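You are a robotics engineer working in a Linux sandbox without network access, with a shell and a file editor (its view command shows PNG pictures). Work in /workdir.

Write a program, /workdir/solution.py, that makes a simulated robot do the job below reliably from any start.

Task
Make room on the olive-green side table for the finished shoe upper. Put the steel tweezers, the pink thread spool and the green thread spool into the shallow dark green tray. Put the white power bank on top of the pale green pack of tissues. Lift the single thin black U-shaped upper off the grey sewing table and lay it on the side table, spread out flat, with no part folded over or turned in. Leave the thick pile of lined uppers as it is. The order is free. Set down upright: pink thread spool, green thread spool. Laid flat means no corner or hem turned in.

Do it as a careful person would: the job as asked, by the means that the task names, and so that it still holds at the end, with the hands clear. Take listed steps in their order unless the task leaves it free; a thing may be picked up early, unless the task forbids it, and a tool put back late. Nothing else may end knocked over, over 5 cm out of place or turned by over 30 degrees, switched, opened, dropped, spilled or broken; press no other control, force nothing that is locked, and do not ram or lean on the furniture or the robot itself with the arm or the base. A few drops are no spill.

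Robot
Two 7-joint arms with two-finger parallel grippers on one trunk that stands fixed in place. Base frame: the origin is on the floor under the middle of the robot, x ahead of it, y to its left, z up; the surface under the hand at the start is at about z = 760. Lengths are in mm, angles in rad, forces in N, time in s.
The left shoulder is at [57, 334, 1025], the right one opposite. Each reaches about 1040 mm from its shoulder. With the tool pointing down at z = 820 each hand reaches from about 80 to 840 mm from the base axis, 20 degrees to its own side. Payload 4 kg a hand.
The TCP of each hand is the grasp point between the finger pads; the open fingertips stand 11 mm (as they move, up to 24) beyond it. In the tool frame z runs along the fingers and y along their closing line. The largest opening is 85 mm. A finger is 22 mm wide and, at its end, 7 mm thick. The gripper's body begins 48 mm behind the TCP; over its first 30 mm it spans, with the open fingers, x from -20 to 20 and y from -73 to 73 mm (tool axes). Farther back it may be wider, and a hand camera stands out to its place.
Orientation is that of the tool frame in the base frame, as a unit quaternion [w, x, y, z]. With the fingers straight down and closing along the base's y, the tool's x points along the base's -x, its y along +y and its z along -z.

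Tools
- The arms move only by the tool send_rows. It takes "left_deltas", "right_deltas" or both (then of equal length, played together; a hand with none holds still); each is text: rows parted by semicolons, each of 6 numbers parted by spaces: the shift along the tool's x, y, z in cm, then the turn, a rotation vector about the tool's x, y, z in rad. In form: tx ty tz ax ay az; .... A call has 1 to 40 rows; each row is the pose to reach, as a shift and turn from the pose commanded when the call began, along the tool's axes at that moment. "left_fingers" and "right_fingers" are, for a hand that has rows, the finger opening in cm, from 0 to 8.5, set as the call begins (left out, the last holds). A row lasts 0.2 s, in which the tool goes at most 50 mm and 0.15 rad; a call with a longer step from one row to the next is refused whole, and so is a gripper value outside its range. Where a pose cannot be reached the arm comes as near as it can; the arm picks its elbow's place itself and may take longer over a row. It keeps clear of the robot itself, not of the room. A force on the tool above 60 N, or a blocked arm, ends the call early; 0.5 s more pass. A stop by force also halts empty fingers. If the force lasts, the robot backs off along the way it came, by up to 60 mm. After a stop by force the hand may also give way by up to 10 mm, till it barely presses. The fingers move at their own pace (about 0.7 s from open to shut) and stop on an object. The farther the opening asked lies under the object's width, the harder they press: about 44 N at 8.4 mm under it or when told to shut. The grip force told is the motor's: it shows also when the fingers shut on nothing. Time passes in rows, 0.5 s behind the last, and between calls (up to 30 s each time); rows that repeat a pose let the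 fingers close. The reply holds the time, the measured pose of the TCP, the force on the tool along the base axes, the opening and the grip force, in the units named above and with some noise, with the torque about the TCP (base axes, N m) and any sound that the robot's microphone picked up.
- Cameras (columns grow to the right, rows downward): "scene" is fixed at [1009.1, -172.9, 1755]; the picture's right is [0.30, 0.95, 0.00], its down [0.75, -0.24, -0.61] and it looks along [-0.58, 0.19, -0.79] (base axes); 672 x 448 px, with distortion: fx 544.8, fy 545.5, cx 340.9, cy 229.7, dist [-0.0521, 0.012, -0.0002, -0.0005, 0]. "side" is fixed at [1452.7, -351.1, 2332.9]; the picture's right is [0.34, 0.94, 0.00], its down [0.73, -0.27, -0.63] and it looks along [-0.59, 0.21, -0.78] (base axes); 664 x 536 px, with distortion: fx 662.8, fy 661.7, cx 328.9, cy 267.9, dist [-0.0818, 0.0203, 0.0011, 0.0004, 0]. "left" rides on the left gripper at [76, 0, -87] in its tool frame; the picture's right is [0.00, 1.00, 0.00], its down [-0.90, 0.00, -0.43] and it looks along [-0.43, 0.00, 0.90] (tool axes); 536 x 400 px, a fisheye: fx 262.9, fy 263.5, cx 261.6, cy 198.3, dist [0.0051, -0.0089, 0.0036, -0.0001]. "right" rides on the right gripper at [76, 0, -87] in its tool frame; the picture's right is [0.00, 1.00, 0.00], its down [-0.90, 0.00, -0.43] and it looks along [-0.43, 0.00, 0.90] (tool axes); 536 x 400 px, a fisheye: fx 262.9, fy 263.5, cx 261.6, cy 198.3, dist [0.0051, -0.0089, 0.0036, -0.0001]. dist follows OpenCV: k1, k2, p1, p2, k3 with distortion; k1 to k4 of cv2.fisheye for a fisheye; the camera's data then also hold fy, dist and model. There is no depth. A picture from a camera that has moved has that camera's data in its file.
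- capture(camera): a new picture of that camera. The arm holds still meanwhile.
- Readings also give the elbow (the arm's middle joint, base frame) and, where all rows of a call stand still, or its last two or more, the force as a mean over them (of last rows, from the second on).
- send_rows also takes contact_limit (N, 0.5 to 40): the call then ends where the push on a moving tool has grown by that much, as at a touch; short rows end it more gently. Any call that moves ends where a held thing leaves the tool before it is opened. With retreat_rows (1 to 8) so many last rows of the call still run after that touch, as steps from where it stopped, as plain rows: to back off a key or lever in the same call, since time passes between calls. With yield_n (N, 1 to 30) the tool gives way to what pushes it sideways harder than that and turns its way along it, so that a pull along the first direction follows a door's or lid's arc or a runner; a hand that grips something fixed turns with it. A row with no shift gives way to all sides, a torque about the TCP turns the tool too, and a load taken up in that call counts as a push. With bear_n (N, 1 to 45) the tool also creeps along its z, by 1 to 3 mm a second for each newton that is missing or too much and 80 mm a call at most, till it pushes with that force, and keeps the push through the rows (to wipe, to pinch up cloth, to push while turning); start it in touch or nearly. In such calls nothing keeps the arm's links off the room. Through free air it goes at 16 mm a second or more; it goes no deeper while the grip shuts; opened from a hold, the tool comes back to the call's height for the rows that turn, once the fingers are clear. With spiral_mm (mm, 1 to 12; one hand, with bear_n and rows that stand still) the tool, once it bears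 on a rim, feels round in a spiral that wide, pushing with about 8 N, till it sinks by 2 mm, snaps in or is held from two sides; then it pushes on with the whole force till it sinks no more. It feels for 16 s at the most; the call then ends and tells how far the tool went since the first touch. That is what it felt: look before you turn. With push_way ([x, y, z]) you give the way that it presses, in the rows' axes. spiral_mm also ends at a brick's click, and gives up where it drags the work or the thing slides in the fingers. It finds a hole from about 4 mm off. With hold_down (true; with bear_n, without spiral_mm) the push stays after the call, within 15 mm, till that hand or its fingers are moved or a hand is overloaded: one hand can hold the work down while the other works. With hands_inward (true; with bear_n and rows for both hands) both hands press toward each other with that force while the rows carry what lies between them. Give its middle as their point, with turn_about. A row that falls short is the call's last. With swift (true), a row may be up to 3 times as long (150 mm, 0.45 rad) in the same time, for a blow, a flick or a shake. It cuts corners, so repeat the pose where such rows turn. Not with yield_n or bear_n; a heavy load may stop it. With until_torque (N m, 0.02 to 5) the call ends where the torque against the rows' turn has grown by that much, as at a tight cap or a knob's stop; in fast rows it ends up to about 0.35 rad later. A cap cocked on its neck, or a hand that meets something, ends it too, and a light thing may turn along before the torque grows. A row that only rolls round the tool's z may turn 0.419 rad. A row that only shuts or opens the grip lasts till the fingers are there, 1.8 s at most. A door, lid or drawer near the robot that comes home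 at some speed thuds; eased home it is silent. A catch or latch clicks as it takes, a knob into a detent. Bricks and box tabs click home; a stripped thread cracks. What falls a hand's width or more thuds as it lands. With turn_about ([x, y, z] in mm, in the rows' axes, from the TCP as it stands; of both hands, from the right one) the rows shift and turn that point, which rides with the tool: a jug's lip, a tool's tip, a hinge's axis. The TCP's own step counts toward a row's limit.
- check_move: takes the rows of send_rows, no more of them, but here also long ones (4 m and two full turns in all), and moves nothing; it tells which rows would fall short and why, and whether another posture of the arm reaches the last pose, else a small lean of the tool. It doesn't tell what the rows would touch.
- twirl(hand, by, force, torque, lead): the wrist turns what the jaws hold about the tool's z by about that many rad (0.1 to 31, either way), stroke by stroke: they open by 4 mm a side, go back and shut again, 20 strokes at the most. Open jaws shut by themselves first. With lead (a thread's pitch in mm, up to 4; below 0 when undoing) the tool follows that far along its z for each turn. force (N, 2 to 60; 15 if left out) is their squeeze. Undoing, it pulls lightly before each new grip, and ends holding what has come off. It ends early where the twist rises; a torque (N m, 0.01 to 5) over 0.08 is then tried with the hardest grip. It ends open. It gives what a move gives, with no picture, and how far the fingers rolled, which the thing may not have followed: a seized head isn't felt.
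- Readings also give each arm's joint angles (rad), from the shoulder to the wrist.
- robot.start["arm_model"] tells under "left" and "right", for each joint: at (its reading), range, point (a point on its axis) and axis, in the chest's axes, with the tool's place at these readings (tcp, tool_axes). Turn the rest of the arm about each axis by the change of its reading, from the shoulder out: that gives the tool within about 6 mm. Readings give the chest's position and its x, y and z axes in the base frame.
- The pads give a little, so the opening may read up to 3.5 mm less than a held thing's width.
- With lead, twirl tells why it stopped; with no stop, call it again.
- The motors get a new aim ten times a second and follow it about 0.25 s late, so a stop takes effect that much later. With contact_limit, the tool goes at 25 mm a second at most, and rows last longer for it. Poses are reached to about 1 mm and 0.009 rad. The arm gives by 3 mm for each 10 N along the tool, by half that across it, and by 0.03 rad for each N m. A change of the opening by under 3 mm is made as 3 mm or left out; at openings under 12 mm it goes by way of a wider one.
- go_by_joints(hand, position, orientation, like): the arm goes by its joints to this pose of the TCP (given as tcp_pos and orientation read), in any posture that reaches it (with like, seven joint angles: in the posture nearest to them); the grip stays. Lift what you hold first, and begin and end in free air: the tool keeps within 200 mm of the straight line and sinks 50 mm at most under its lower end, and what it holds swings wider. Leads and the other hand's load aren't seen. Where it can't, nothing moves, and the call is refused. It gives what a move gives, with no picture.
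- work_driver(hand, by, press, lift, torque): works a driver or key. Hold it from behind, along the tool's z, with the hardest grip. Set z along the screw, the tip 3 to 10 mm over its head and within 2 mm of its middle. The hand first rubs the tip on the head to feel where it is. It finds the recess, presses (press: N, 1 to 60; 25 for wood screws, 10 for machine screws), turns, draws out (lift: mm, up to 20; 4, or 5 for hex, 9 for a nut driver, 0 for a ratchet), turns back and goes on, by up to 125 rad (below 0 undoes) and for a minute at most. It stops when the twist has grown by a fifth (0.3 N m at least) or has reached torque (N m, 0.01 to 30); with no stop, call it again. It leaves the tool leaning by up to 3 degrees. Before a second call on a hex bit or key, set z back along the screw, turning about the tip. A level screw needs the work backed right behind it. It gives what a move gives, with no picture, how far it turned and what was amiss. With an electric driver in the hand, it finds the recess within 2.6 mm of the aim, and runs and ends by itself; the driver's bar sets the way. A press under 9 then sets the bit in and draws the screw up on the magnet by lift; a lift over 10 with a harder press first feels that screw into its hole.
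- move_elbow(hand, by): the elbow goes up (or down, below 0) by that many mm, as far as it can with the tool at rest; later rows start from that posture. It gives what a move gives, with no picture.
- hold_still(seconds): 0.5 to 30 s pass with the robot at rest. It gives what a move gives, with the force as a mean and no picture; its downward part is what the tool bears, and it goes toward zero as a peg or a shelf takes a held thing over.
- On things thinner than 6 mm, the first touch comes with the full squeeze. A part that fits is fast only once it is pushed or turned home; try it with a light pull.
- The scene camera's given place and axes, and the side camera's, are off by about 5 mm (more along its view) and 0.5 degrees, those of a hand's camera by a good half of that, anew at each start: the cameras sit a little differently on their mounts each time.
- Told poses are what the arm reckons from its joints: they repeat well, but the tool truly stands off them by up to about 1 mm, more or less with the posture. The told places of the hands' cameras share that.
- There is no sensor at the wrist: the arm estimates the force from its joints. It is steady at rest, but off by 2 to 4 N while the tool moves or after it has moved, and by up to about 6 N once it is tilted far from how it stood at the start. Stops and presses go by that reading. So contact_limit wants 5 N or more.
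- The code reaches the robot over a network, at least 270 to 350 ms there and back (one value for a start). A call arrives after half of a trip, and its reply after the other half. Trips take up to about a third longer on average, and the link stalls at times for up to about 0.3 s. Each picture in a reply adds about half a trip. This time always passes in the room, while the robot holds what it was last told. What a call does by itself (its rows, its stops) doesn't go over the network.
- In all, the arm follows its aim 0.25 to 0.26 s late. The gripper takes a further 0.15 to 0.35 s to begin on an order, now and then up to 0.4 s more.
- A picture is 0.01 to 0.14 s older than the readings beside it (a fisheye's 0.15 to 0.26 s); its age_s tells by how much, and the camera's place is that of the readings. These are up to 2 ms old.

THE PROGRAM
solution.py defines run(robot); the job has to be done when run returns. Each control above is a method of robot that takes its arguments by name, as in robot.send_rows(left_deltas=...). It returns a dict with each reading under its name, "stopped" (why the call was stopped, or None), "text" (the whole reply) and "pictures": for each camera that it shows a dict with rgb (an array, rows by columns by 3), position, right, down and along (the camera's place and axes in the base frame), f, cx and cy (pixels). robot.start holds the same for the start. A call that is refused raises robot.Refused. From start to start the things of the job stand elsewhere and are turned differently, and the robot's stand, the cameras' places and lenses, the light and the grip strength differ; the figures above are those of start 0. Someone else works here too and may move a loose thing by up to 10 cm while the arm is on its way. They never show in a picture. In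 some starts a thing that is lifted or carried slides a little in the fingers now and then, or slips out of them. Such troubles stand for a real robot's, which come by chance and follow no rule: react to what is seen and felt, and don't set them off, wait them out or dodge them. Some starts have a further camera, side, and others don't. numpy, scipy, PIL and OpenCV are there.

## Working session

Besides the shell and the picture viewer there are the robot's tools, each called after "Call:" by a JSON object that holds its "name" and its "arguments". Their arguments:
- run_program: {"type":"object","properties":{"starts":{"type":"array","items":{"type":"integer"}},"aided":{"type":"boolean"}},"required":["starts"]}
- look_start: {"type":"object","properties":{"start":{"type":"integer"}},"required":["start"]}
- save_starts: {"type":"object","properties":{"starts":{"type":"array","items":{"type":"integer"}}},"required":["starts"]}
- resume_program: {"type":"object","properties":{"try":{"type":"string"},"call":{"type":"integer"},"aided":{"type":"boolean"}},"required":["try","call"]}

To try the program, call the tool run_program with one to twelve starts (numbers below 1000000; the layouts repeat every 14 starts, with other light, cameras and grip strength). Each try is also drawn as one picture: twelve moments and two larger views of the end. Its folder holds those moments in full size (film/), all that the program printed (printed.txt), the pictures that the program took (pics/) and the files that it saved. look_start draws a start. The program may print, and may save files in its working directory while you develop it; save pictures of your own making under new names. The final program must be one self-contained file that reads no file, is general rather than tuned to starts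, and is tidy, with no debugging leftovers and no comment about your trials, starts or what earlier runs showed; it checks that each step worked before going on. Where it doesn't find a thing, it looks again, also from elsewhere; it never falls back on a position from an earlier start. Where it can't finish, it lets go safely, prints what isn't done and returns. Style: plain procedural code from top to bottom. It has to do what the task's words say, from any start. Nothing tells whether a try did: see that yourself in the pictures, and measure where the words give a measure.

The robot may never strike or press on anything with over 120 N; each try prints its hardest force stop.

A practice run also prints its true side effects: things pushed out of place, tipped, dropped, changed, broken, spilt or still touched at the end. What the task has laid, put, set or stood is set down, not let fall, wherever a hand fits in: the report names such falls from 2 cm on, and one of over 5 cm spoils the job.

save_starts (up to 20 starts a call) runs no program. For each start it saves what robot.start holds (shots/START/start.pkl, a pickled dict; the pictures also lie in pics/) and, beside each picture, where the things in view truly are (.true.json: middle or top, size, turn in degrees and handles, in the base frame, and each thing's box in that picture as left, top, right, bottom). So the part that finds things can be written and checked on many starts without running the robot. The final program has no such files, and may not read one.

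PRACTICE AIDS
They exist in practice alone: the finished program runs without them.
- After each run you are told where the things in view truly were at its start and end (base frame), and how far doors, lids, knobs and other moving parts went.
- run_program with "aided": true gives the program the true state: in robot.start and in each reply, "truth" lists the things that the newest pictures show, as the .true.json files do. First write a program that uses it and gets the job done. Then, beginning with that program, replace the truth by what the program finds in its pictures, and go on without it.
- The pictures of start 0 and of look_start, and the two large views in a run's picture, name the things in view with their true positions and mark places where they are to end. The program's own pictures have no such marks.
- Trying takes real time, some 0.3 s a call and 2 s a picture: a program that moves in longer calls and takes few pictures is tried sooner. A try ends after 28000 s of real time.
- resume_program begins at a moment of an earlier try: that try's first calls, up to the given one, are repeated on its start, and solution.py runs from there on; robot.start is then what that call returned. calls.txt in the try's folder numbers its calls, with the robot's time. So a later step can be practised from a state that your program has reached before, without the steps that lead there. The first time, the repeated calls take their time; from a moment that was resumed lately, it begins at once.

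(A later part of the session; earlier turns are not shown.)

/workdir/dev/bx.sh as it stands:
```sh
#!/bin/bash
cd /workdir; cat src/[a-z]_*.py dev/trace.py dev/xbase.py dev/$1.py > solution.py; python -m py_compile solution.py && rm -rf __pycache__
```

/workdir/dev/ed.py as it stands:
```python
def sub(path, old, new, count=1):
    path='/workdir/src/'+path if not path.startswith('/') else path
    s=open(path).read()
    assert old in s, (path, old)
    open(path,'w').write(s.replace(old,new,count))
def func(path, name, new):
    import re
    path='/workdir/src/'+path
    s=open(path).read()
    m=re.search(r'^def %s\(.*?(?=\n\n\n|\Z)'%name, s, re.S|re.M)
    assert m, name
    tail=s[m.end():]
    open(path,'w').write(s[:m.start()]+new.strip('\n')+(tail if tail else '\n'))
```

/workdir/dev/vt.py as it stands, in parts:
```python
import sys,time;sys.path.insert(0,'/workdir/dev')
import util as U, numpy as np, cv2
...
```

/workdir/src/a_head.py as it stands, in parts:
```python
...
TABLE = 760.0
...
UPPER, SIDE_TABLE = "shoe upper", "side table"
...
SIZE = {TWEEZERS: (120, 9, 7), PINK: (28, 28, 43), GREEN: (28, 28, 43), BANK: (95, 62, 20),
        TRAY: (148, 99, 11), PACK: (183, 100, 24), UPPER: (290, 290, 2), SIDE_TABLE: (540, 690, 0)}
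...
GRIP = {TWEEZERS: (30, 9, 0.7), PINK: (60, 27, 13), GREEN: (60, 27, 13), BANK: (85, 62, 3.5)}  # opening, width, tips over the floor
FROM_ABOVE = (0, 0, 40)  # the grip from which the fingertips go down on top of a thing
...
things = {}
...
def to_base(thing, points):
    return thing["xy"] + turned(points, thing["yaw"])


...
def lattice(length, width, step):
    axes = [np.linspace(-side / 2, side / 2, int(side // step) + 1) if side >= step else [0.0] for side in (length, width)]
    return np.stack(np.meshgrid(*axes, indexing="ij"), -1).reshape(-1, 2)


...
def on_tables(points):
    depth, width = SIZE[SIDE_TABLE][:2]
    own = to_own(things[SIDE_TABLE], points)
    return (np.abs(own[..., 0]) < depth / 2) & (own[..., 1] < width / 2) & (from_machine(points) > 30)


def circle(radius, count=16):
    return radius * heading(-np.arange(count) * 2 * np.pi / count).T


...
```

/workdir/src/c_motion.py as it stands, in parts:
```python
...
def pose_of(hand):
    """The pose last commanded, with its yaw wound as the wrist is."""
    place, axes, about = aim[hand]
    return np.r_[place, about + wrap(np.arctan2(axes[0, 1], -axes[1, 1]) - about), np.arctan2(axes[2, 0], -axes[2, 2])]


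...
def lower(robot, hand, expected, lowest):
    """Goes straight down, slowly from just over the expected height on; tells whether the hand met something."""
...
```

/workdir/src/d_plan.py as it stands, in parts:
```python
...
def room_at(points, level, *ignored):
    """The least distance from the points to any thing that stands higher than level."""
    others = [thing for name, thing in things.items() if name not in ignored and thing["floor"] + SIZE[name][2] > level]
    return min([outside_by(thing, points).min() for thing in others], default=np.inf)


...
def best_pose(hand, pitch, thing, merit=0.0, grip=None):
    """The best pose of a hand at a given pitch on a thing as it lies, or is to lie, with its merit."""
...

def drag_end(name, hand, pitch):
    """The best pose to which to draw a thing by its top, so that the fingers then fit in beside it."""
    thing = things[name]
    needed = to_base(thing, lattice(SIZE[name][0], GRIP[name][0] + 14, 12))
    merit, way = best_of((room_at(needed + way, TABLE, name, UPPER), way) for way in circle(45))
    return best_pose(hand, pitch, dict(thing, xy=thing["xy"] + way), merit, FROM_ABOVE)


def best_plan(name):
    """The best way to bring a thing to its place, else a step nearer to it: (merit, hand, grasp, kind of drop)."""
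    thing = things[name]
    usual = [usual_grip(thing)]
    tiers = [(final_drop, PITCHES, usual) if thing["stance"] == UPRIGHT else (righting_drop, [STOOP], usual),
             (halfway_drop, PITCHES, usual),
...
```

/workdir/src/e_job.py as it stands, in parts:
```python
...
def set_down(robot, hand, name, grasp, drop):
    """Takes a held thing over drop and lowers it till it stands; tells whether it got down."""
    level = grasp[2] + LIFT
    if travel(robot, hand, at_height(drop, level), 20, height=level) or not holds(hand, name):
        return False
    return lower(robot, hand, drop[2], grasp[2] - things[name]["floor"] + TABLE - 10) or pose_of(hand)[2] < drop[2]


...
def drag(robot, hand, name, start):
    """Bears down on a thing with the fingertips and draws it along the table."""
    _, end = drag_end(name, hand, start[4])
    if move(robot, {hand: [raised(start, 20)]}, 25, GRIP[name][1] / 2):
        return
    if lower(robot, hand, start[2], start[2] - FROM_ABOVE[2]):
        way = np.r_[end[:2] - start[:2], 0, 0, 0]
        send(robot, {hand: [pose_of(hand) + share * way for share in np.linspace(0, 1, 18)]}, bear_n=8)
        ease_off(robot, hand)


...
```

Call:
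{"name": "run_program", "arguments": {"starts": [87,91,84,95], "aided": true}}

```text
start 87: the program ran to its end; ended at 258 s after 116 calls; force stops 0; side effects: none; picture: runs/023_start87/film.png
truly, at the start (base frame, mm): tweezers middle [279.0, 143.0, 764.0], turned -129.0 degrees; bobbin tray middle [304.0, -99.0, 765.0], turned -178.0 degrees; thread spool middle [419.0, 542.0, 781.0], turned 60.0 degrees; thread spool middle [358.0, 522.0, 781.0], turned -108.0 degrees; power bank middle [494.0, 371.0, 770.0], turned 74.0 degrees; pack of tissues middle [331.0, -322.0, 772.0], turned 90.0 degrees; shoe upper middle [574.0, -66.0, 762.0], its own corners [[463.0, -3.0, 762.0], [459.0, -158.0, 762.0], [727.0, -166.0, 762.0], [631.0, 107.0, 762.0]], 100% lying open; side table top [470.0, 450.0, 760.0], turned -90.0 degrees
truly, at the end (base frame, mm): tweezers middle [279.0, 143.0, 764.0], turned -129.0 degrees; bobbin tray middle [304.0, -101.0, 765.0], turned -179.0 degrees; thread spool middle [419.0, 542.0, 781.0], turned 60.0 degrees; thread spool middle [358.0, 522.0, 781.0], turned -108.0 degrees; power bank middle [329.0, -321.0, 794.0], turned 88.0 degrees; pack of tissues middle [331.0, -325.0, 772.0], turned 90.0 degrees; shoe upper middle [574.0, -66.0, 762.0], its own corners [[463.0, -3.0, 762.0], [459.0, -158.0, 762.0], [727.0, -166.0, 762.0], [631.0, 107.0, 762.0]], 100% lying open; side table top [470.0, 450.0, 760.0], turned -90.0 degrees; foot pressure screw middle [448.0, -537.0, 1019.0], turned to 135.0 degrees (shut 0.0, open 270.0); pre-tension nut middle [363.0, -575.0, 980.0], turned to 135.0 degrees (shut 0.0, open 270.0); winder spindle middle [450.0, -725.0, 996.0], turned to 0.0 degrees (shut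 0.0, open 360.0); winder latch middle [433.0, -762.0, 1003.0], turned to 0.0 degrees (shut 0.0, open 48.0); foot lifter middle [489.0, -520.0, 862.0], turned to -0.0 degrees (shut 0.0, open 80.0); needle bar middle [428.0, -538.0, 839.0], slid to 0.0 (shut 0.0, open 31.0); seam key middle [456.0, -825.0, 1025.0], slid to -0.0 (shut 0.0, open 3.0); presser foot middle [439.0, -538.0, 784.0], slid to -0.0 (shut 0.0, open 13.0)
truly, parts that move: pre-tension nut turns from 0 (shut) to 270 (open) degrees: 135 at the start, 135 to 135 on the way, 135 at the end; foot lifter turns from 0 (shut) to 80 (open) degrees: -0 at the start, -0 to -0 on the way, -0 at the end; tension nut turns from 0 (shut) to 270 (open) degrees: 135 at the start, 135 to 135 on the way, 135 at the end; slide plate slides from 0 (shut) to 45 (open) mm: -0 at the start, -0 to -0 on the way, -0 at the end; presser foot slides from 0 (shut) to 13 (open) mm: -0 at the start, -0 to -0 on the way, -0 at the end; foot pressure screw turns from 0 (shut) to 270 (open) degrees: 135 at the start, 135 to 135 on the way, 135 at the end; winder spindle turns from 0 (shut) to 360 (open) degrees: 0 at the start, 0 to 0 on the way, 0 at the end; needle bar slides from 0 (shut) to 31 (open) mm: 0 at the start, 0 to 0 on the way, 0 at the end
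Not done: tweezers, pink spool, green spool, shoe upper

start 91: the program ran to its end; ended at 199 s after 89 calls; force stops 0; side effects: none; picture: runs/023_start91/film.png
truly, at the start (base frame, mm): tweezers middle [508.0, 417.0, 764.0], turned -113.0 degrees; bobbin tray middle [448.0, -55.0, 765.0], turned -2.0 degrees; thread spool middle [668.0, 255.0, 781.0], turned -43.0 degrees; thread spool middle [651.0, 407.0, 781.0], turned 171.0 degrees; power bank middle [412.0, 219.0, 770.0], turned -106.0 degrees; pack of tissues middle [516.0, -291.0, 772.0], turned -47.0 degrees; shoe upper middle [674.0, -66.0, 762.0], its own corners [[563.0, -3.0, 762.0], [559.0, -158.0, 762.0], [827.0, -166.0, 762.0], [731.0, 107.0, 762.0]], 100% lying open; side table top [570.0, 450.0, 760.0], turned -90.0 degrees
truly, at the end (base frame, mm): tweezers middle [508.0, 417.0, 764.0], turned -113.0 degrees; bobbin tray middle [447.0, -61.0, 765.0], turned -3.0 degrees; thread spool middle [668.0, 255.0, 781.0], turned -43.0 degrees; thread spool middle [651.0, 407.0, 781.0], turned 171.0 degrees; power bank middle [522.0, -296.0, 794.0], turned -44.0 degrees; pack of tissues middle [518.0, -294.0, 772.0], turned -48.0 degrees; shoe upper middle [674.0, -66.0, 762.0], its own corners [[563.0, -3.0, 762.0], [559.0, -158.0, 762.0], [827.0, -166.0, 762.0], [731.0, 107.0, 762.0]], 100% lying open; side table top [570.0, 450.0, 760.0], turned -90.0 degrees; pre-tension nut middle [463.0, -575.0, 980.0], turned to 135.0 degrees (shut 0.0, open 270.0); foot pressure screw middle [548.0, -537.0, 1019.0], turned to 135.0 degrees (shut 0.0, open 270.0); tension nut middle [471.0, -574.0, 877.0], turned to 135.0 degrees (shut 0.0, open 270.0); winder spindle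 middle [550.0, -725.0, 996.0], turned to 0.0 degrees (shut 0.0, open 360.0); winder latch middle [533.0, -762.0, 1003.0], turned to 0.0 degrees (shut 0.0, open 48.0); foot lifter middle [589.0, -520.0, 862.0], turned to -0.0 degrees (shut 0.0, open 80.0); stitch length dial middle [459.0, -762.0, 892.0], turned to 90.0 degrees (shut 0.0, open 180.0); seam key middle [556.0, -825.0, 1025.0], slid to -0.0 (shut 0.0, open 3.0)
truly, parts that move: foot pressure screw turns from 0 (shut) to 270 (open) degrees: 135 at the start, 135 to 135 on the way, 135 at the end; pre-tension nut turns from 0 (shut) to 270 (open) degrees: 135 at the start, 135 to 135 on the way, 135 at the end; foot lifter turns from 0 (shut) to 80 (open) degrees: -0 at the start, -0 to -0 on the way, -0 at the end; tension nut turns from 0 (shut) to 270 (open) degrees: 135 at the start, 135 to 135 on the way, 135 at the end; needle bar slides from 0 (shut) to 31 (open) mm: 0 at the start, 0 to 0 on the way, 0 at the end; slide plate slides from 0 (shut) to 45 (open) mm: -0 at the start, -0 to -0 on the way, -0 at the end; presser foot slides from 0 (shut) to 13 (open) mm: -0 at the start, -0 to -0 on the way, -0 at the end; take-up lever turns from 0 (shut) to 45 (open) degrees: 0 at the start, 0 to 0 on the way, 0 at the end
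Not done: tweezers, pink spool, green spool, shoe upper

start 84: the program ran to its end; ended at 288 s after 128 calls; force stops 0; side effects: none; picture: runs/023_start84/film.png
truly, at the start (base frame, mm): tweezers middle [340.0, 95.0, 764.0], turned -85.0 degrees; bobbin tray middle [310.0, -280.0, 765.0], turned -90.0 degrees; thread spool middle [370.0, 250.0, 781.0], turned -90.0 degrees; thread spool middle [470.0, 150.0, 781.0], turned -90.0 degrees; power bank middle [274.0, 141.0, 770.0], turned -87.0 degrees; pack of tissues middle [370.0, -450.0, 772.0], turned -90.0 degrees; shoe upper middle [574.0, -116.0, 762.0], its own corners [[463.0, -53.0, 762.0], [459.0, -208.0, 762.0], [727.0, -216.0, 762.0], [631.0, 57.0, 762.0]], 100% lying open; side table top [470.0, 400.0, 760.0], turned -90.0 degrees; lined upper middle [674.0, -472.0, 762.0], its own corners [[555.0, -398.0, 762.0], [546.0, -541.0, 762.0], [790.0, -613.0, 762.0], [780.0, -323.0, 761.0]], 100% lying open; foot pressure screw middle [448.0, -587.0, 1019.0], turned to 135.0 degrees (shut 0.0, open 270.0); lined upper middle [676.0, -486.0, 771.0], its own corners [[550.0, -413.0, 771.0], [555.0, -557.0, 771.0], [778.0, -637.0, 770.0], [796.0, -348.0, 771.0]], 100% lying open
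truly, at the end (base frame, mm): tweezers middle [340.0, 95.0, 764.0], turned -85.0 degrees; bobbin tray middle [304.0, -250.0, 765.0], turned -82.0 degrees; thread spool middle [370.0, 250.0, 781.0], turned -90.0 degrees; thread spool middle [470.0, 150.0, 781.0], turned -90.0 degrees; power bank middle [370.0, -457.0, 794.0], turned -90.0 degrees; pack of tissues middle [370.0, -457.0, 772.0], turned -90.0 degrees; shoe upper middle [574.0, -116.0, 762.0], its own corners [[463.0, -53.0, 762.0], [459.0, -208.0, 762.0], [727.0, -216.0, 762.0], [631.0, 57.0, 762.0]], 100% lying open; side table top [470.0, 400.0, 760.0], turned -90.0 degrees; foot pressure screw middle [448.0, -587.0, 1019.0], turned to 135.0 degrees (shut 0.0, open 270.0); pre-tension nut middle [363.0, -625.0, 980.0], turned to 135.0 degrees (shut 0.0, open 270.0); foot lifter middle [489.0, -570.0, 862.0], turned to -0.0 degrees (shut 0.0, open 80.0); winder spindle middle [450.0, -775.0, 996.0], turned to 0.0 degrees (shut 0.0, open 360.0); winder latch middle [433.0, -812.0, 1003.0], turned to 0.0 degrees (shut 0.0, open 48.0); presser foot middle [439.0, -588.0, 784.0], slid to -0.0 (shut 0.0, open 13.0); slide plate middle [430.0, -548.0, 760.0], slid to -0.0 (shut 0.0, open 45.0); seam key middle [456.0, -875.0, 1025.0], slid to -0.0 (shut 0.0, open 3.0)
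truly, parts that move: foot pressure screw turns from 0 (shut) to 270 (open) degrees: 135 at the start, 135 to 135 on the way, 135 at the end; foot lifter turns from 0 (shut) to 80 (open) degrees: -0 at the start, -0 to -0 on the way, -0 at the end; pre-tension nut turns from 0 (shut) to 270 (open) degrees: 135 at the start, 135 to 135 on the way, 135 at the end; slide plate slides from 0 (shut) to 45 (open) mm: -0 at the start, -0 to -0 on the way, -0 at the end; presser foot slides from 0 (shut) to 13 (open) mm: -0 at the start, -0 to -0 on the way, -0 at the end; tension nut turns from 0 (shut) to 270 (open) degrees: 135 at the start, 135 to 135 on the way, 135 at the end; winder spindle turns from 0 (shut) to 360 (open) degrees: 0 at the start, 0 to 0 on the way, 0 at the end; needle bar slides from 0 (shut) to 31 (open) mm: 0 at the start, 0 to 0 on the way, 0 at the end
Not done: tweezers, pink spool, green spool, shoe upper

start 95: the program ran to its end; ended at 347 s after 142 calls; force stops 0; side effects: power bank doesn't lie flat; picture: runs/023_start95/film.png
truly, at the start (base frame, mm): tweezers middle [491.0, 132.0, 764.0], turned -135.0 degrees; bobbin tray middle [408.0, -196.0, 765.0], turned -112.0 degrees; thread spool middle [384.0, 404.0, 781.0], turned 22.0 degrees; thread spool middle [453.0, 310.0, 781.0], turned 61.0 degrees; power bank middle [350.0, 196.0, 770.0], turned -102.0 degrees; pack of tissues middle [398.0, -397.0, 772.0], turned 118.0 degrees; shoe upper middle [674.0, -117.0, 762.0], its own corners [[563.0, -53.0, 762.0], [559.0, -208.0, 762.0], [827.0, -216.0, 762.0], [731.0, 57.0, 762.0]], 100% lying open; side table top [570.0, 400.0, 760.0], turned -90.0 degrees
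truly, at the end (base frame, mm): tweezers middle [491.0, 132.0, 764.0], turned -135.0 degrees; bobbin tray middle [410.0, -197.0, 765.0], turned -112.0 degrees; thread spool middle [384.0, 404.0, 781.0], turned 22.0 degrees; thread spool middle [453.0, 310.0, 781.0], turned 61.0 degrees; power bank middle [435.0, -285.0, 787.0], turned -6.0 degrees; pack of tissues middle [406.0, -402.0, 772.0], turned 115.0 degrees; shoe upper middle [674.0, -117.0, 762.0], its own corners [[563.0, -53.0, 762.0], [559.0, -208.0, 762.0], [827.0, -216.0, 762.0], [731.0, 57.0, 762.0]], 100% lying open; side table top [570.0, 400.0, 760.0], turned -90.0 degrees; pre-tension nut middle [463.0, -625.0, 980.0], turned to 135.0 degrees (shut 0.0, open 270.0); foot pressure screw middle [548.0, -587.0, 1019.0], turned to 135.0 degrees (shut 0.0, open 270.0); winder spindle middle [550.0, -775.0, 996.0], turned to 0.0 degrees (shut 0.0, open 360.0); needle bar middle [528.0, -588.0, 839.0], slid to 0.0 (shut 0.0, open 31.0); foot lifter middle [589.0, -570.0, 862.0], turned to -0.0 degrees (shut 0.0, open 80.0); winder latch middle [533.0, -812.0, 1003.0], turned to 0.0 degrees (shut 0.0, open 48.0); presser foot middle [539.0, -588.0, 784.0], slid to -0.0 (shut 0.0, open 13.0); stitch length dial middle [459.0, -812.0, 892.0], turned to 90.0 degrees (shut 0.0, open 180.0)
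truly, parts that move: foot pressure screw turns from 0 (shut) to 270 (open) degrees: 135 at the start, 135 to 135 on the way, 135 at the end; pre-tension nut turns from 0 (shut) to 270 (open) degrees: 135 at the start, 135 to 135 on the way, 135 at the end; foot lifter turns from 0 (shut) to 80 (open) degrees: -0 at the start, -0 to -0 on the way, -0 at the end; needle bar slides from 0 (shut) to 31 (open) mm: 0 at the start, 0 to 0 on the way, 0 at the end; tension nut turns from 0 (shut) to 270 (open) degrees: 135 at the start, 135 to 135 on the way, 135 at the end; take-up lever turns from 0 (shut) to 45 (open) degrees: 0 at the start, 0 to 0 on the way, 0 at the end; slide plate slides from 0 (shut) to 45 (open) mm: -0 at the start, -0 to -0 on the way, -0 at the end; presser foot slides from 0 (shut) to 13 (open) mm: -0 at the start, -0 to -0 on the way, -0 at the end
Not done: tweezers, pink spool, green spool, power bank, shoe upper
```

```bash
cd /workdir && for s in 87 91 84 95; do echo == $s; grep -vE "look#|straighten|joints|spot <(twee|pink|green|shoe)" runs/023_start$s/out.txt | tail -n +4 | cut -c1-165 | grep -v "spot <pack.*err [+-][0-3] [+-][0-3]$" | sed -n '6,48p'; done
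```

```text
== 87
  44.8 approach  power bank -> (48.3 left [496 369 782 -0.30 0.00] final_drop)
  50.9 lower  left 773.0 782.0 -> False | z 782.0 w 85.0 F [0.8, 0.3, -1.0]
  55.4 take  left power bank [496 369 782 -0.30 0.00] -> True | z 840.6 w 61.9 F [0.6, 1.0, -1.8]
  62.3   spot  <pack o 332,-323 yaw 0 s0.80 v0.40> err +1 -1
  62.3 carry  left power bank [496 369 782 -0.30 0.00] final_drop -> [332 -313 806 0.00 0.00] | z 841.0 w 61.9 F [1.5, 0.4, -1.7]
  62.3 FAULT bank 1
  73.5   spot  <power  339,-255 yaw 0 s0.72 v1.00> err -3 -2 tilt 30
  76.3   spot  <power  339,-255 yaw 0 s0.73 v1.00> err -3 -2 tilt 30
  76.3 approach  power bank -> (72.8 left [339 -255 818 -0.00 0.00] drag_end)
  82.7 lower  left 818.5 778.5 -> True | z 813.5 w 31.1 F [0.0, 0.2, 0.2]
  89.1 drag  left power bank [339 -255 818 -0.00 0.00] -> None | z 837.4 w 30.8 F [0.1, 0.7, 0.1]
  95.0   spot  <power  344,-203 yaw -1 s0.85 v1.00> err +2 -0
 105.7   spot  <power  345,-202 yaw 1 s0.84 v1.00> err +3 +1
 105.7 approach  power bank -> (62.7 right [345 -202 782 0.02 0.00] final_drop)
 111.6 lower  right 773.0 782.0 -> False | z 781.8 w 85.0 F [0.7, 0.8, 1.1]
 115.6 !! send right err 5 [344 -203 840 0.02 -0.00] w 11.5 stopped in row 6 (right hand): the held thing left the tool; the commanded pose is now the measured one [
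 115.6 take  right power bank [345 -202 782 0.02 0.00] -> False | z 835.1 w 11.5 F [1.4, 1.2, -0.9]
 122.5   spot  <power  345,-202 yaw 1 s0.86 v1.00> err +2 +0
 125.1   spot  <power  345,-202 yaw 2 s0.85 v1.00> err +2 +0
 125.1 approach  power bank -> (62.8 right [345 -202 782 0.04 0.00] final_drop)
 130.8 lower  right 773.0 782.0 -> False | z 781.7 w 84.7 F [0.0, 0.8, 1.3]
 135.3 take  right power bank [345 -202 782 0.04 0.00] -> True | z 841.0 w 62.3 F [1.9, 0.3, -3.2]
 137.7   spot  <pack o 332,-323 yaw -1 s0.68 v0.36> err +1 +1
 137.7 carry  right power bank [345 -202 782 0.04 0.00] final_drop -> [332 -323 806 -0.01 0.00] | z 839.9 w 62.3 F [0.0, 0.9, -1.7]
 137.7 FAULT bank 2
 149.1   spot  <power  337,-249 yaw 39 s0.85 v1.00> err -5 -3 tilt 17
 151.7   spot  <power  336,-249 yaw 39 s0.85 v1.00> err -6 -3 tilt 17
 151.7 approach  power bank -> (57.1 right [336 -249 818 0.67 0.00] drag_end)
 156.4 lower  right 818.5 778.5 -> True | z 827.0 w 30.4 F [1.0, 1.2, 0.1]
 162.8 drag  right power bank [336 -249 818 0.67 0.00] -> None | z 840.6 w 30.8 F [0.4, 1.2, -1.3]
 168.7   spot  <power  345,-213 yaw 30 s0.91 v1.00> err +2 +1
 171.3   spot  <power  345,-213 yaw 30 s0.91 v1.00> err +2 +1
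 171.3 approach  power bank -> (55.8 right [345 -213 782 0.53 0.00] final_drop)
 177.3 lower  right 773.0 782.0 -> False | z 782.1 w 85.0 F [1.0, 0.7, 1.0]
 181.6 take  right power bank [345 -213 782 0.53 0.00] -> True | z 840.6 w 61.9 F [1.1, -0.2, -2.7]
 183.9   spot  <pack o 331,-325 yaw -1 s0.66 v0.35> err +0 +0
 183.9 carry  right power bank [345 -213 782 0.53 0.00] final_drop -> [331 -325 806 -0.01 0.00] | z 839.9 w 61.9 F [1.2, 1.6, -2.1]
 183.9 FAULT bank 3
 195.5   spot  <power  288,-77 yaw 2 s0.98 v1.00> err -3 +0 tilt 8
 198.2   spot  <power  288,-77 yaw 2 s0.97 v1.00> err -3 +0 tilt 8
 198.2 approach  power bank -> (54.8 right [288 -77 791 0.04 0.00] halfway_drop)
 204.0 lower  right 782.5 791.5 -> False | z 791.3 w 85.0 F [0.0, 1.8, 0.6]
 208.2 take  right power bank [288 -77 791 0.04 0.00] -> True | z 849.9 w 63.7 F [0.0, 0.1, -3.7]
== 91
  47.0 approach  power bank -> (58.9 right [414 220 782 -0.28 0.00] final_drop)
  52.7 lower  right 773.0 782.0 -> False | z 782.3 w 85.0 F [-2.2, 0.7, 2.0]
  56.9 take  right power bank [414 220 782 -0.28 0.00] -> True | z 840.7 w 62.0 F [0.2, 0.3, -0.7]
  61.8   spot  <pack o 518,-291 yaw 45 s0.69 v0.36> err +2 +0
  61.8 carry  right power bank [414 220 782 -0.28 0.00] final_drop -> [518 -291 806 0.79 0.00] | z 839.1 w 62.0 F [0.3, 1.4, -2.6]
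  61.8 FAULT bank 1
  72.2   spot  <power  500,-202 yaw 41 s0.83 v1.00> err -1 -2 tilt 25
  74.8   spot  <power  498,-202 yaw 43 s0.86 v1.00> err -3 -2 tilt 25
  74.8 approach  power bank -> (75.5 right [498 -202 818 0.76 0.00] drag_end)
  82.0 lower  right 818.5 778.5 -> True | z 803.2 w 31.6 F [-0.6, 0.1, 2.5]
  88.3 drag  right power bank [498 -202 818 0.76 0.00] -> None | z 838.4 w 30.8 F [2.2, 1.3, -1.8]
  94.0   spot  <power  453,-173 yaw 43 s0.92 v1.00> err +0 +2
  96.7   spot  <power  454,-172 yaw 42 s0.91 v1.00> err +1 +3
  96.7 approach  power bank -> (62.8 right [454 -172 782 0.74 0.00] final_drop)
 102.5 lower  right 773.0 782.0 -> False | z 782.3 w 84.6 F [-1.0, 0.2, 2.7]
 106.9 take  right power bank [454 -172 782 0.74 0.00] -> True | z 840.5 w 62.0 F [-0.3, 0.4, -0.9]
 109.2   spot  <pack o 519,-295 yaw 45 s0.69 v0.36> err +2 -2
 109.2 carry  right power bank [454 -172 782 0.74 0.00] final_drop -> [519 -295 806 0.79 0.00] | z 839.6 w 62.0 F [0.6, 0.4, 0.3]
 109.2 FAULT bank 2
 120.5   spot  <power  513,-197 yaw 83 s0.82 v1.00> err -1 -4 tilt 18
 123.1   spot  <power  513,-196 yaw 83 s0.83 v1.00> err -1 -3 tilt 18
 123.1 approach  power bank -> (61.2 right [513 -196 818 1.45 0.00] drag_end)
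 128.3 lower  right 818.5 778.5 -> True | z 826.5 w 30.8 F [-0.1, 1.9, 2.8]
 134.6 drag  right power bank [513 -196 818 1.45 0.00] -> None | z 840.6 w 30.8 F [1.2, -1.1, 0.2]
 140.5   spot  <power  485,-166 yaw 81 s0.94 v1.00> err -1 +2
 143.2   spot  <power  486,-166 yaw 81 s0.93 v1.00> err +0 +2
 143.2 approach  power bank -> (60.2 right [486 -166 782 1.41 0.00] final_drop)
 149.3 lower  right 773.0 782.0 -> False | z 781.5 w 85.0 F [-0.7, 1.4, -0.3]
 153.7 take  right power bank [486 -166 782 1.41 0.00] -> True | z 839.8 w 62.0 F [1.2, -0.6, -2.0]
 156.2   spot  <pack o 520,-294 yaw 45 s0.70 v0.37> err +2 +0
 156.2 carry  right power bank [486 -166 782 1.41 0.00] final_drop -> [520 -294 806 0.79 0.00] | z 840.1 w 62.0 F [-0.8, 2.0, -3.6]
 156.2 FAULT bank 3
 167.5   spot  <power  450,-51 yaw 54 s1.00 v1.00> err -2 +0 tilt 4
 170.0   spot  <power  450,-51 yaw 55 s0.99 v1.00> err -2 +0 tilt 4
 170.0 approach  power bank -> (62.5 right [450 -51 782 0.97 0.00] final_drop)
 175.8 lower  right 773.0 782.0 -> False | z 782.1 w 85.0 F [0.0, -1.5, 0.9]
 180.2 take  right power bank [450 -51 782 0.97 0.00] -> True | z 840.1 w 62.8 F [-0.6, -0.3, -1.5]
 183.2   spot  <pack o 520,-296 yaw 47 s0.70 v0.37> err +2 -2
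 183.2 carry  right power bank [450 -51 782 0.97 0.00] final_drop -> [520 -296 806 0.81 0.00] | z 839.9 w 62.8 F [-1.0, 1.6, -0.5]
 189.2 lower  right 806.0 772.0 -> True | z 802.1 w 62.8 F [2.0, 0.1, -1.0]
 195.2   spot  <power  524,-293 yaw 48 hi s0.84 v1.00> err +2 +3
 195.2   spot  <pack o 518,-292 yaw 43 s0.89 v0.96> err +0 +2
 199.3 end cpu 25 <side t 584,399 yaw 0 s0.90 v1.00> <tray 450,-54 yaw 179 s0.88 v1.00> <pack o 518,-292 yaw 43 s0.89 v0.96> <shoe u 676,-66 yaw 20 s0.90 v1.00> <twe
== 84
  47.9 approach  power bank -> (57.5 right [273 142 782 0.04 0.00] final_drop)
  54.5 lower  right 773.0 782.0 -> False | z 782.6 w 85.1 F [-0.7, -0.3, -0.4]
  58.9 take  right power bank [273 142 782 0.04 0.00] -> True | z 841.0 w 62.4 F [0.1, -0.5, -4.2]
  65.3   spot  <pack o 373,-449 yaw 0 s0.70 v0.38> err +3 +1
  65.3 carry  right power bank [273 142 782 0.04 0.00] final_drop -> [373 -449 806 -0.00 0.00] | z 840.9 w 62.1 F [0.5, 0.6, -3.7]
  65.3 FAULT bank 1
  75.8   spot  <power  364,-375 yaw 0 s0.85 v1.00> err -6 -0 tilt 26
  78.4   spot  <power  366,-375 yaw 179 s0.85 v1.00> err -4 -0 tilt 26
  78.4 approach  power bank -> (55.3 right [366 -375 818 -0.03 0.00] drag_end)
  85.6 lower  right 818.5 778.5 -> True | z 803.5 w 31.4 F [0.6, -0.8, 3.5]
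  92.0 drag  right power bank [366 -375 818 -0.03 0.00] -> None | z 840.4 w 31.4 F [0.2, -0.1, -3.7]
  98.0   spot  <power  415,-349 yaw 1 s0.90 v1.00> err +3 +1
 100.7   spot  <power  415,-348 yaw 1 s0.90 v1.00> err +3 +2
 100.7 approach  power bank -> (97.1 right [415 -348 818 0.02 0.00] drag_end)
 108.0 lower  right 818.5 778.5 -> True | z 803.2 w 31.4 F [-0.2, -0.3, -0.1]
 114.3 drag  right power bank [415 -348 818 0.02 0.00] -> None | z 839.6 w 31.4 F [0.9, -0.2, -2.4]
 120.0   spot  <power  415,-346 yaw -1 s0.94 v1.00> err +2 +2
 122.5   spot  <power  414,-347 yaw -1 s0.91 v1.00> err +1 +1
 122.5 approach  power bank -> (24.0 right [414 -347 782 -0.02 0.00] final_drop)
 128.1 lower  right 773.0 782.0 -> False | z 782.1 w 85.1 F [2.2, -0.4, -1.1]
 132.7 take  right power bank [414 -347 782 -0.02 0.00] -> True | z 840.3 w 62.4 F [-0.5, -0.7, -4.7]
 134.9   spot  <pack o 370,-450 yaw -3 s0.71 v0.37> err +0 +4
 134.9 carry  right power bank [414 -347 782 -0.02 0.00] final_drop -> [370 -450 806 -0.05 0.00] | z 840.1 w 62.4 F [1.5, -0.4, -3.5]
 134.9 FAULT bank 2
 146.6   spot  <power  369,-376 yaw 36 s0.82 v1.00> err -3 -3 tilt 17
 149.3   spot  <power  368,-377 yaw 34 s0.82 v1.00> err -4 -4 tilt 17
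 149.3 approach  power bank -> (39.9 right [368 -377 818 0.59 0.00] drag_end)
 154.2 lower  right 818.5 778.5 -> True | z 826.9 w 30.7 F [0.9, -0.8, -0.6]
 160.6 drag  right power bank [368 -377 818 0.59 0.00] -> None | z 840.6 w 30.7 F [-0.3, -0.6, -1.4]
 165.9   spot  <power  391,-343 yaw 31 s0.94 v1.00> err +2 +1
 168.5   spot  <power  391,-342 yaw 31 s0.92 v1.00> err +2 +2
 168.5 approach  power bank -> (26.5 right [391 -342 791 0.55 0.00] halfway_drop)
 173.9 lower  right 782.5 791.5 -> False | z 791.2 w 85.1 F [1.3, -0.3, 0.0]
 178.3 take  right power bank [391 -342 791 0.55 0.00] -> True | z 849.9 w 62.1 F [0.3, -1.7, -4.5]
 182.6 carry  right power bank [391 -342 791 0.55 0.00] halfway_drop -> [445 71 782 0.30 0.00] | z 848.2 w 62.1 F [0.4, -0.4, -3.7]
 187.9 lower  right 782.0 781.5 -> True | z 791.8 w 62.1 F [0.6, -1.5, -2.1]
 193.8   spot  <power  445,73 yaw 17 s0.79 v1.00> err +2 +2
 196.2   spot  <power  445,73 yaw 17 s0.83 v1.00> err +2 +2
 196.2 approach  power bank -> (57.6 right [445 73 782 0.29 0.00] final_drop)
 202.5 lower  right 773.0 782.0 -> False | z 781.8 w 85.1 F [0.7, 0.2, 0.1]
 206.8 take  right power bank [445 73 782 0.29 0.00] -> True | z 839.6 w 62.1 F [1.1, -1.6, -4.2]
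 211.7   spot  <pack o 372,-464 yaw 3 s0.74 v0.42> err +2 -7
 214.4   spot  <pack o 371,-457 yaw 1 s0.68 v0.37> err +1 +0
== 95
  46.1 approach  power bank -> (59.5 right [352 196 782 -0.22 0.00] final_drop)
  52.5 lower  right 773.0 782.0 -> False | z 782.0 w 85.2 F [0.4, 0.8, 1.0]
  56.7 take  right power bank [352 196 782 -0.22 0.00] -> True | z 840.3 w 61.9 F [-0.9, -0.5, -0.5]
  62.0   spot  <pack o 400,-399 yaw 30 s0.68 v0.36> err +2 -2
  62.0 carry  right power bank [352 196 782 -0.22 0.00] final_drop -> [400 -399 806 0.52 0.00] | z 839.6 w 61.9 F [-0.2, 0.5, -1.5]
  62.0 FAULT bank 1
  72.5   spot  <power  423,-310 yaw 31 s0.75 v1.00> err -5 -3 tilt 17
  75.0   spot  <power  423,-311 yaw 29 s0.83 v1.00> err -5 -4 tilt 17
  75.0 approach  power bank -> (38.9 right [423 -311 818 0.51 0.00] drag_end)
  79.9 lower  right 818.5 778.5 -> True | z 827.2 w 31.2 F [-2.5, 0.1, 3.6]
  86.2 drag  right power bank [423 -311 818 0.51 0.00] -> None | z 849.5 w 31.2 F [0.5, -0.4, -1.3]
  92.2   spot  <power  405,-301 yaw 24 s0.84 v1.00> err +0 -0 tilt 8
  94.8   spot  <power  406,-302 yaw 23 s0.89 v1.00> err +1 -1 tilt 8
  94.8 approach  power bank -> (45.2 right [406 -302 818 0.40 0.00] drag_end)
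 101.0 lower  right 818.5 778.5 -> True | z 814.3 w 31.7 F [0.9, 0.8, 2.2]
 107.3 drag  right power bank [406 -302 818 0.40 0.00] -> None | z 847.8 w 31.7 F [0.3, 0.6, 0.9]
 113.2   spot  <power  366,-320 yaw 23 s0.80 v1.00> err +2 -1 tilt 7
 115.8   spot  <power  365,-319 yaw 24 s0.85 v1.00> err +1 -0 tilt 7
 115.8 approach  power bank -> (64.4 right [365 -319 818 0.42 0.00] drag_end)
 122.4 lower  right 818.5 778.5 -> True | z 810.3 w 31.2 F [0.5, 0.8, 1.5]
 128.7 drag  right power bank [365 -319 818 0.42 0.00] -> None | z 840.7 w 31.2 F [0.4, 0.2, -0.1]
 134.2   spot NONE power bank <power  331,-321 yaw 23 s0.57 v1.00> true [329.0, -321.0, 770.0]
 138.5   spot  <power  330,-322 yaw 23 s0.87 v1.00> err +1 -1
 142.9   spot NONE power bank <power  332,-319 yaw 23 s0.59 v1.00> true [329.0, -321.0, 770.0]
 147.1   spot  <power  330,-322 yaw 22 s0.89 v1.00> err +1 -1
 147.1 approach  power bank -> (11.8 right [330 -322 784 0.38 -0.20] final_drop)
 154.8 lower  right 774.8 783.8 -> True | z 789.8 w 85.2 F [-1.0, -1.0, 1.0]
 160.5 take  right power bank [330 -322 784 0.38 -0.20] -> True | z 849.3 w 61.9 F [-0.4, -0.8, -1.8]
 162.5   spot  <pack o 399,-400 yaw 26 s0.74 v0.41> err -0 +0
 162.5 carry  right power bank [330 -322 784 0.38 -0.20] final_drop -> [399 -400 808 0.46 -0.20] | z 841.5 w 61.9 F [-0.1, 0.6, -1.5]
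 162.5 FAULT bank 2
 174.4   spot  <power  417,-293 yaw 78 s0.67 v1.00> err -4 -6 tilt 11
 177.6   spot  <power  421,-293 yaw 80 s0.71 v1.00> err -0 -6 tilt 11
 177.6 approach  power bank -> (15.6 right [421 -293 793 1.39 0.20] halfway_drop)
 183.1 lower  right 784.3 793.3 -> False | z 793.2 w 85.2 F [0.5, 1.5, 2.6]
 187.6 take  right power bank [421 -293 793 1.39 0.20] -> True | z 851.5 w 64.1 F [0.0, 0.5, -0.8]
 192.2 carry  right power bank [421 -293 793 1.39 0.20] halfway_drop -> [424 188 784 0.30 0.20] | z 850.1 w 64.1 F [-0.7, 1.4, 0.1]
 198.2 lower  right 783.8 783.3 -> False | z 785.7 w 64.1 F [-1.5, -0.9, 4.5]
 211.4 lower  right 793.3 783.3 -> True | z 793.1 w 63.6 F [0.7, 0.6, -1.0]
 217.3   spot  <power  420,-292 yaw 80 s0.86 v1.00> err -1 -5 tilt 11
 220.0   spot  <power  420,-291 yaw 83 s0.78 v1.00> err -1 -4 tilt 11
 231.4   spot  <power  420,-286 yaw 83 s0.90 v1.00> err -1 +1 tilt 11
 231.4 approach  power bank -> (15.3 left [420 -286 793 -1.69 0.20] halfway_drop)
```

```bash
cd /workdir && awk '$1>187' runs/023_start95/out.txt | cut -c1-230 | grep -v joints
```

```text
 187.6 take  right power bank [421 -293 793 1.39 0.20] -> True | z 851.5 w 64.1 F [0.0, 0.5, -0.8]
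 192.2 carry  right power bank [421 -293 793 1.39 0.20] halfway_drop -> [424 188 784 0.30 0.20] | z 850.1 w 64.1 F [-0.7, 1.4, 0.1]
 198.2 lower  right 783.8 783.3 -> False | z 785.7 w 64.1 F [-1.5, -0.9, 4.5]
 211.4 lower  right 793.3 783.3 -> True | z 793.1 w 63.6 F [0.7, 0.6, -1.0]
 217.3 look#19 right [420 -292 890 1.39 0.20]
 217.3   spot  <power  420,-292 yaw 80 s0.86 v1.00> err -1 -5 tilt 11
 220.0 look#20 right [420 -292 890 1.39 0.20]
 220.0   spot  <power  420,-291 yaw 83 s0.78 v1.00> err -1 -4 tilt 11
 231.4 look#21 left [420 -291 890 -1.69 0.20]
 231.4   spot  <power  420,-286 yaw 83 s0.90 v1.00> err -1 +1 tilt 11
 231.4 approach  power bank -> (15.3 left [420 -286 793 -1.69 0.20] halfway_drop)
 236.9 lower  left 784.3 793.3 -> False | z 793.1 w 85.2 F [1.0, 0.7, 2.2]
 241.3 take  left power bank [420 -286 793 -1.69 0.20] -> True | z 852.0 w 64.1 F [1.2, 0.3, -4.3]
 246.0 carry  left power bank [420 -286 793 -1.69 0.20] halfway_drop -> [424 188 784 0.30 0.20] | z 852.3 w 62.4 F [-1.7, -1.1, -0.7]
 251.9 lower  left 783.8 783.3 -> False | z 784.6 w 62.4 F [-0.7, 0.5, 2.6]
 264.0 lower  left 793.3 783.3 -> True | z 805.4 w 61.9 F [0.0, 0.4, 0.5]
 269.9 look#22 left [420 -286 890 -1.69 0.20]
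 269.9   spot  <power  419,-284 yaw 83 s0.94 v1.00> err -0 +2 tilt 10
 281.8 look#23 right [418 -284 890 1.45 0.00]
 281.8   spot  <power  418,-293 yaw 83 s0.80 v1.00> err -1 -7 tilt 10
 281.8 approach  power bank -> (-21.7 right [418 -293 791 1.45 0.00] halfway_drop)
 287.5 lower  right 782.5 791.5 -> False | z 791.3 w 85.2 F [0.0, -0.9, 1.4]
 291.9 take  right power bank [418 -293 791 1.45 0.00] -> True | z 850.2 w 63.1 F [-0.5, -0.1, -1.4]
 296.6 carry  right power bank [418 -293 791 1.45 0.00] halfway_drop -> [424 188 782 0.30 0.00] | z 850.7 w 63.1 F [-0.3, -0.4, -1.5]
 302.5 lower  right 782.0 781.5 -> False | z 783.9 w 63.1 F [-1.2, -0.5, 3.3]
 315.9 lower  right 791.5 781.5 -> True | z 791.9 w 63.1 F [-0.5, 0.1, 1.4]
 321.5 look#24 right [419 -293 890 1.45 -0.00]
 321.5   spot  <power  418,-294 yaw 83 s0.79 v1.00> err -1 -8 tilt 10
 324.2 look#25 right [418 -294 890 1.45 0.00]
 324.2   spot  <power  418,-293 yaw 83 s0.80 v1.00> err -1 -7 tilt 10
 324.2 approach  power bank -> (33.7 right [418 -293 818 1.45 0.00] drag_end)
 329.8 lower  right 818.5 778.5 -> True | z 823.8 w 31.2 F [-0.6, 0.8, 4.6]
 336.1 drag  right power bank [418 -293 818 1.45 0.00] -> None | z 859.5 w 31.2 F [-1.0, -0.1, 1.2]
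 342.1 look#26 right [462 -293 890 1.45 -0.00]
 342.1   spot  <power  431,-294 yaw 80 s0.71 v1.00> err -4 -9 tilt 12
 346.8 end cpu 29 <side t 584,348 yaw 0 s0.80 v1.00> <tray 410,-197 yaw 69 s0.84 v1.00> <pack o 399,-400 yaw 26 s0.74 v0.41> <shoe u 676,-117 yaw 20 s0.94 v1.00> <tweeze 492,132 yaw 46 s0.92 v1.00> <pink s 386,404 yaw 0 s0.99 v1.0
```

View /workdir/runs/023_start95/film.png

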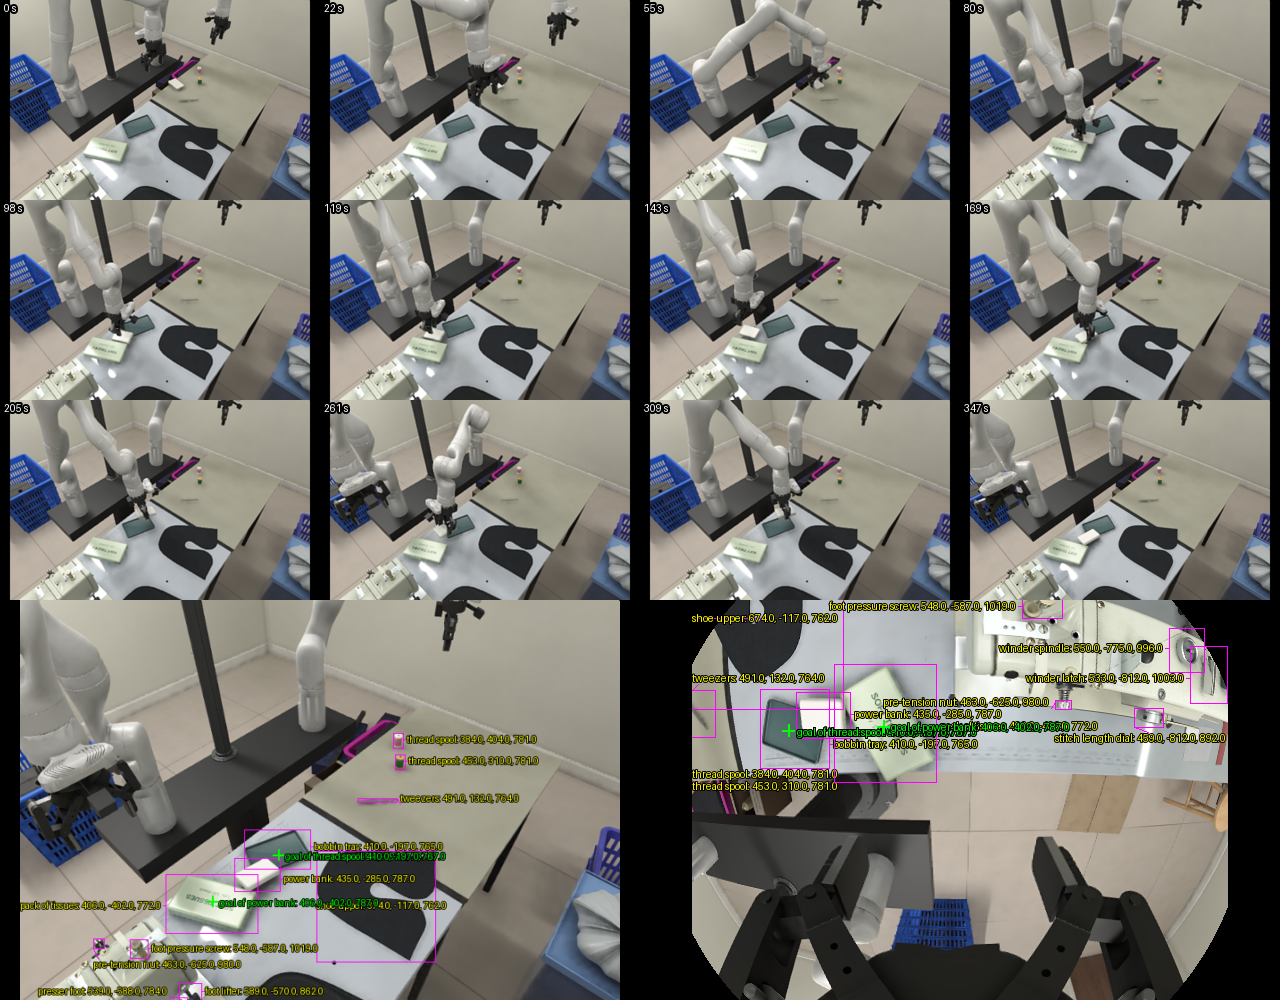

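```bash
cd /workdir && cat > /tmp/e2.py <<'EOF'
import sys; sys.path.insert(0,'/workdir/dev')
from ed import *
func('d_plan.py','drag_end','''
def drag_end(name, hand, pitch):
    """The best pose to which to draw a thing by its top, so that the fingers then fit in beside it."""
    thing = things[name]
    needed = to_base(thing, lattice(SIZE[name][0], GRIP[name][0] + 14, 12))

    def merit(way):
        rooms = [min(room_at(needed + share * way, TABLE, name, UPPER), 5) for share in (0.5, 1)]
        return sum(rooms) - np.linalg.norm(way) / 4 - 100 * (1 - on_tables(needed + way).all())

    way = max(np.vstack([circle(40), circle(80)]), key=merit)
    return best_pose(hand, pitch, dict(thing, xy=thing["xy"] + way), merit(way), FROM_ABOVE)
''')
sub('e_job.py','''    return lower(robot, hand, drop[2], grasp[2] - things[name]["floor"] + TABLE - 10) or pose_of(hand)[2] < drop[2]''','''    return lower(robot, hand, drop[2], TABLE + 10)''')
sub('e_job.py','np.linspace(0, 1, 18)','np.linspace(0, 1, 24)')
EOF
python /tmp/e2.py; dev/bx.sh x10
```

```text
(no output)
```

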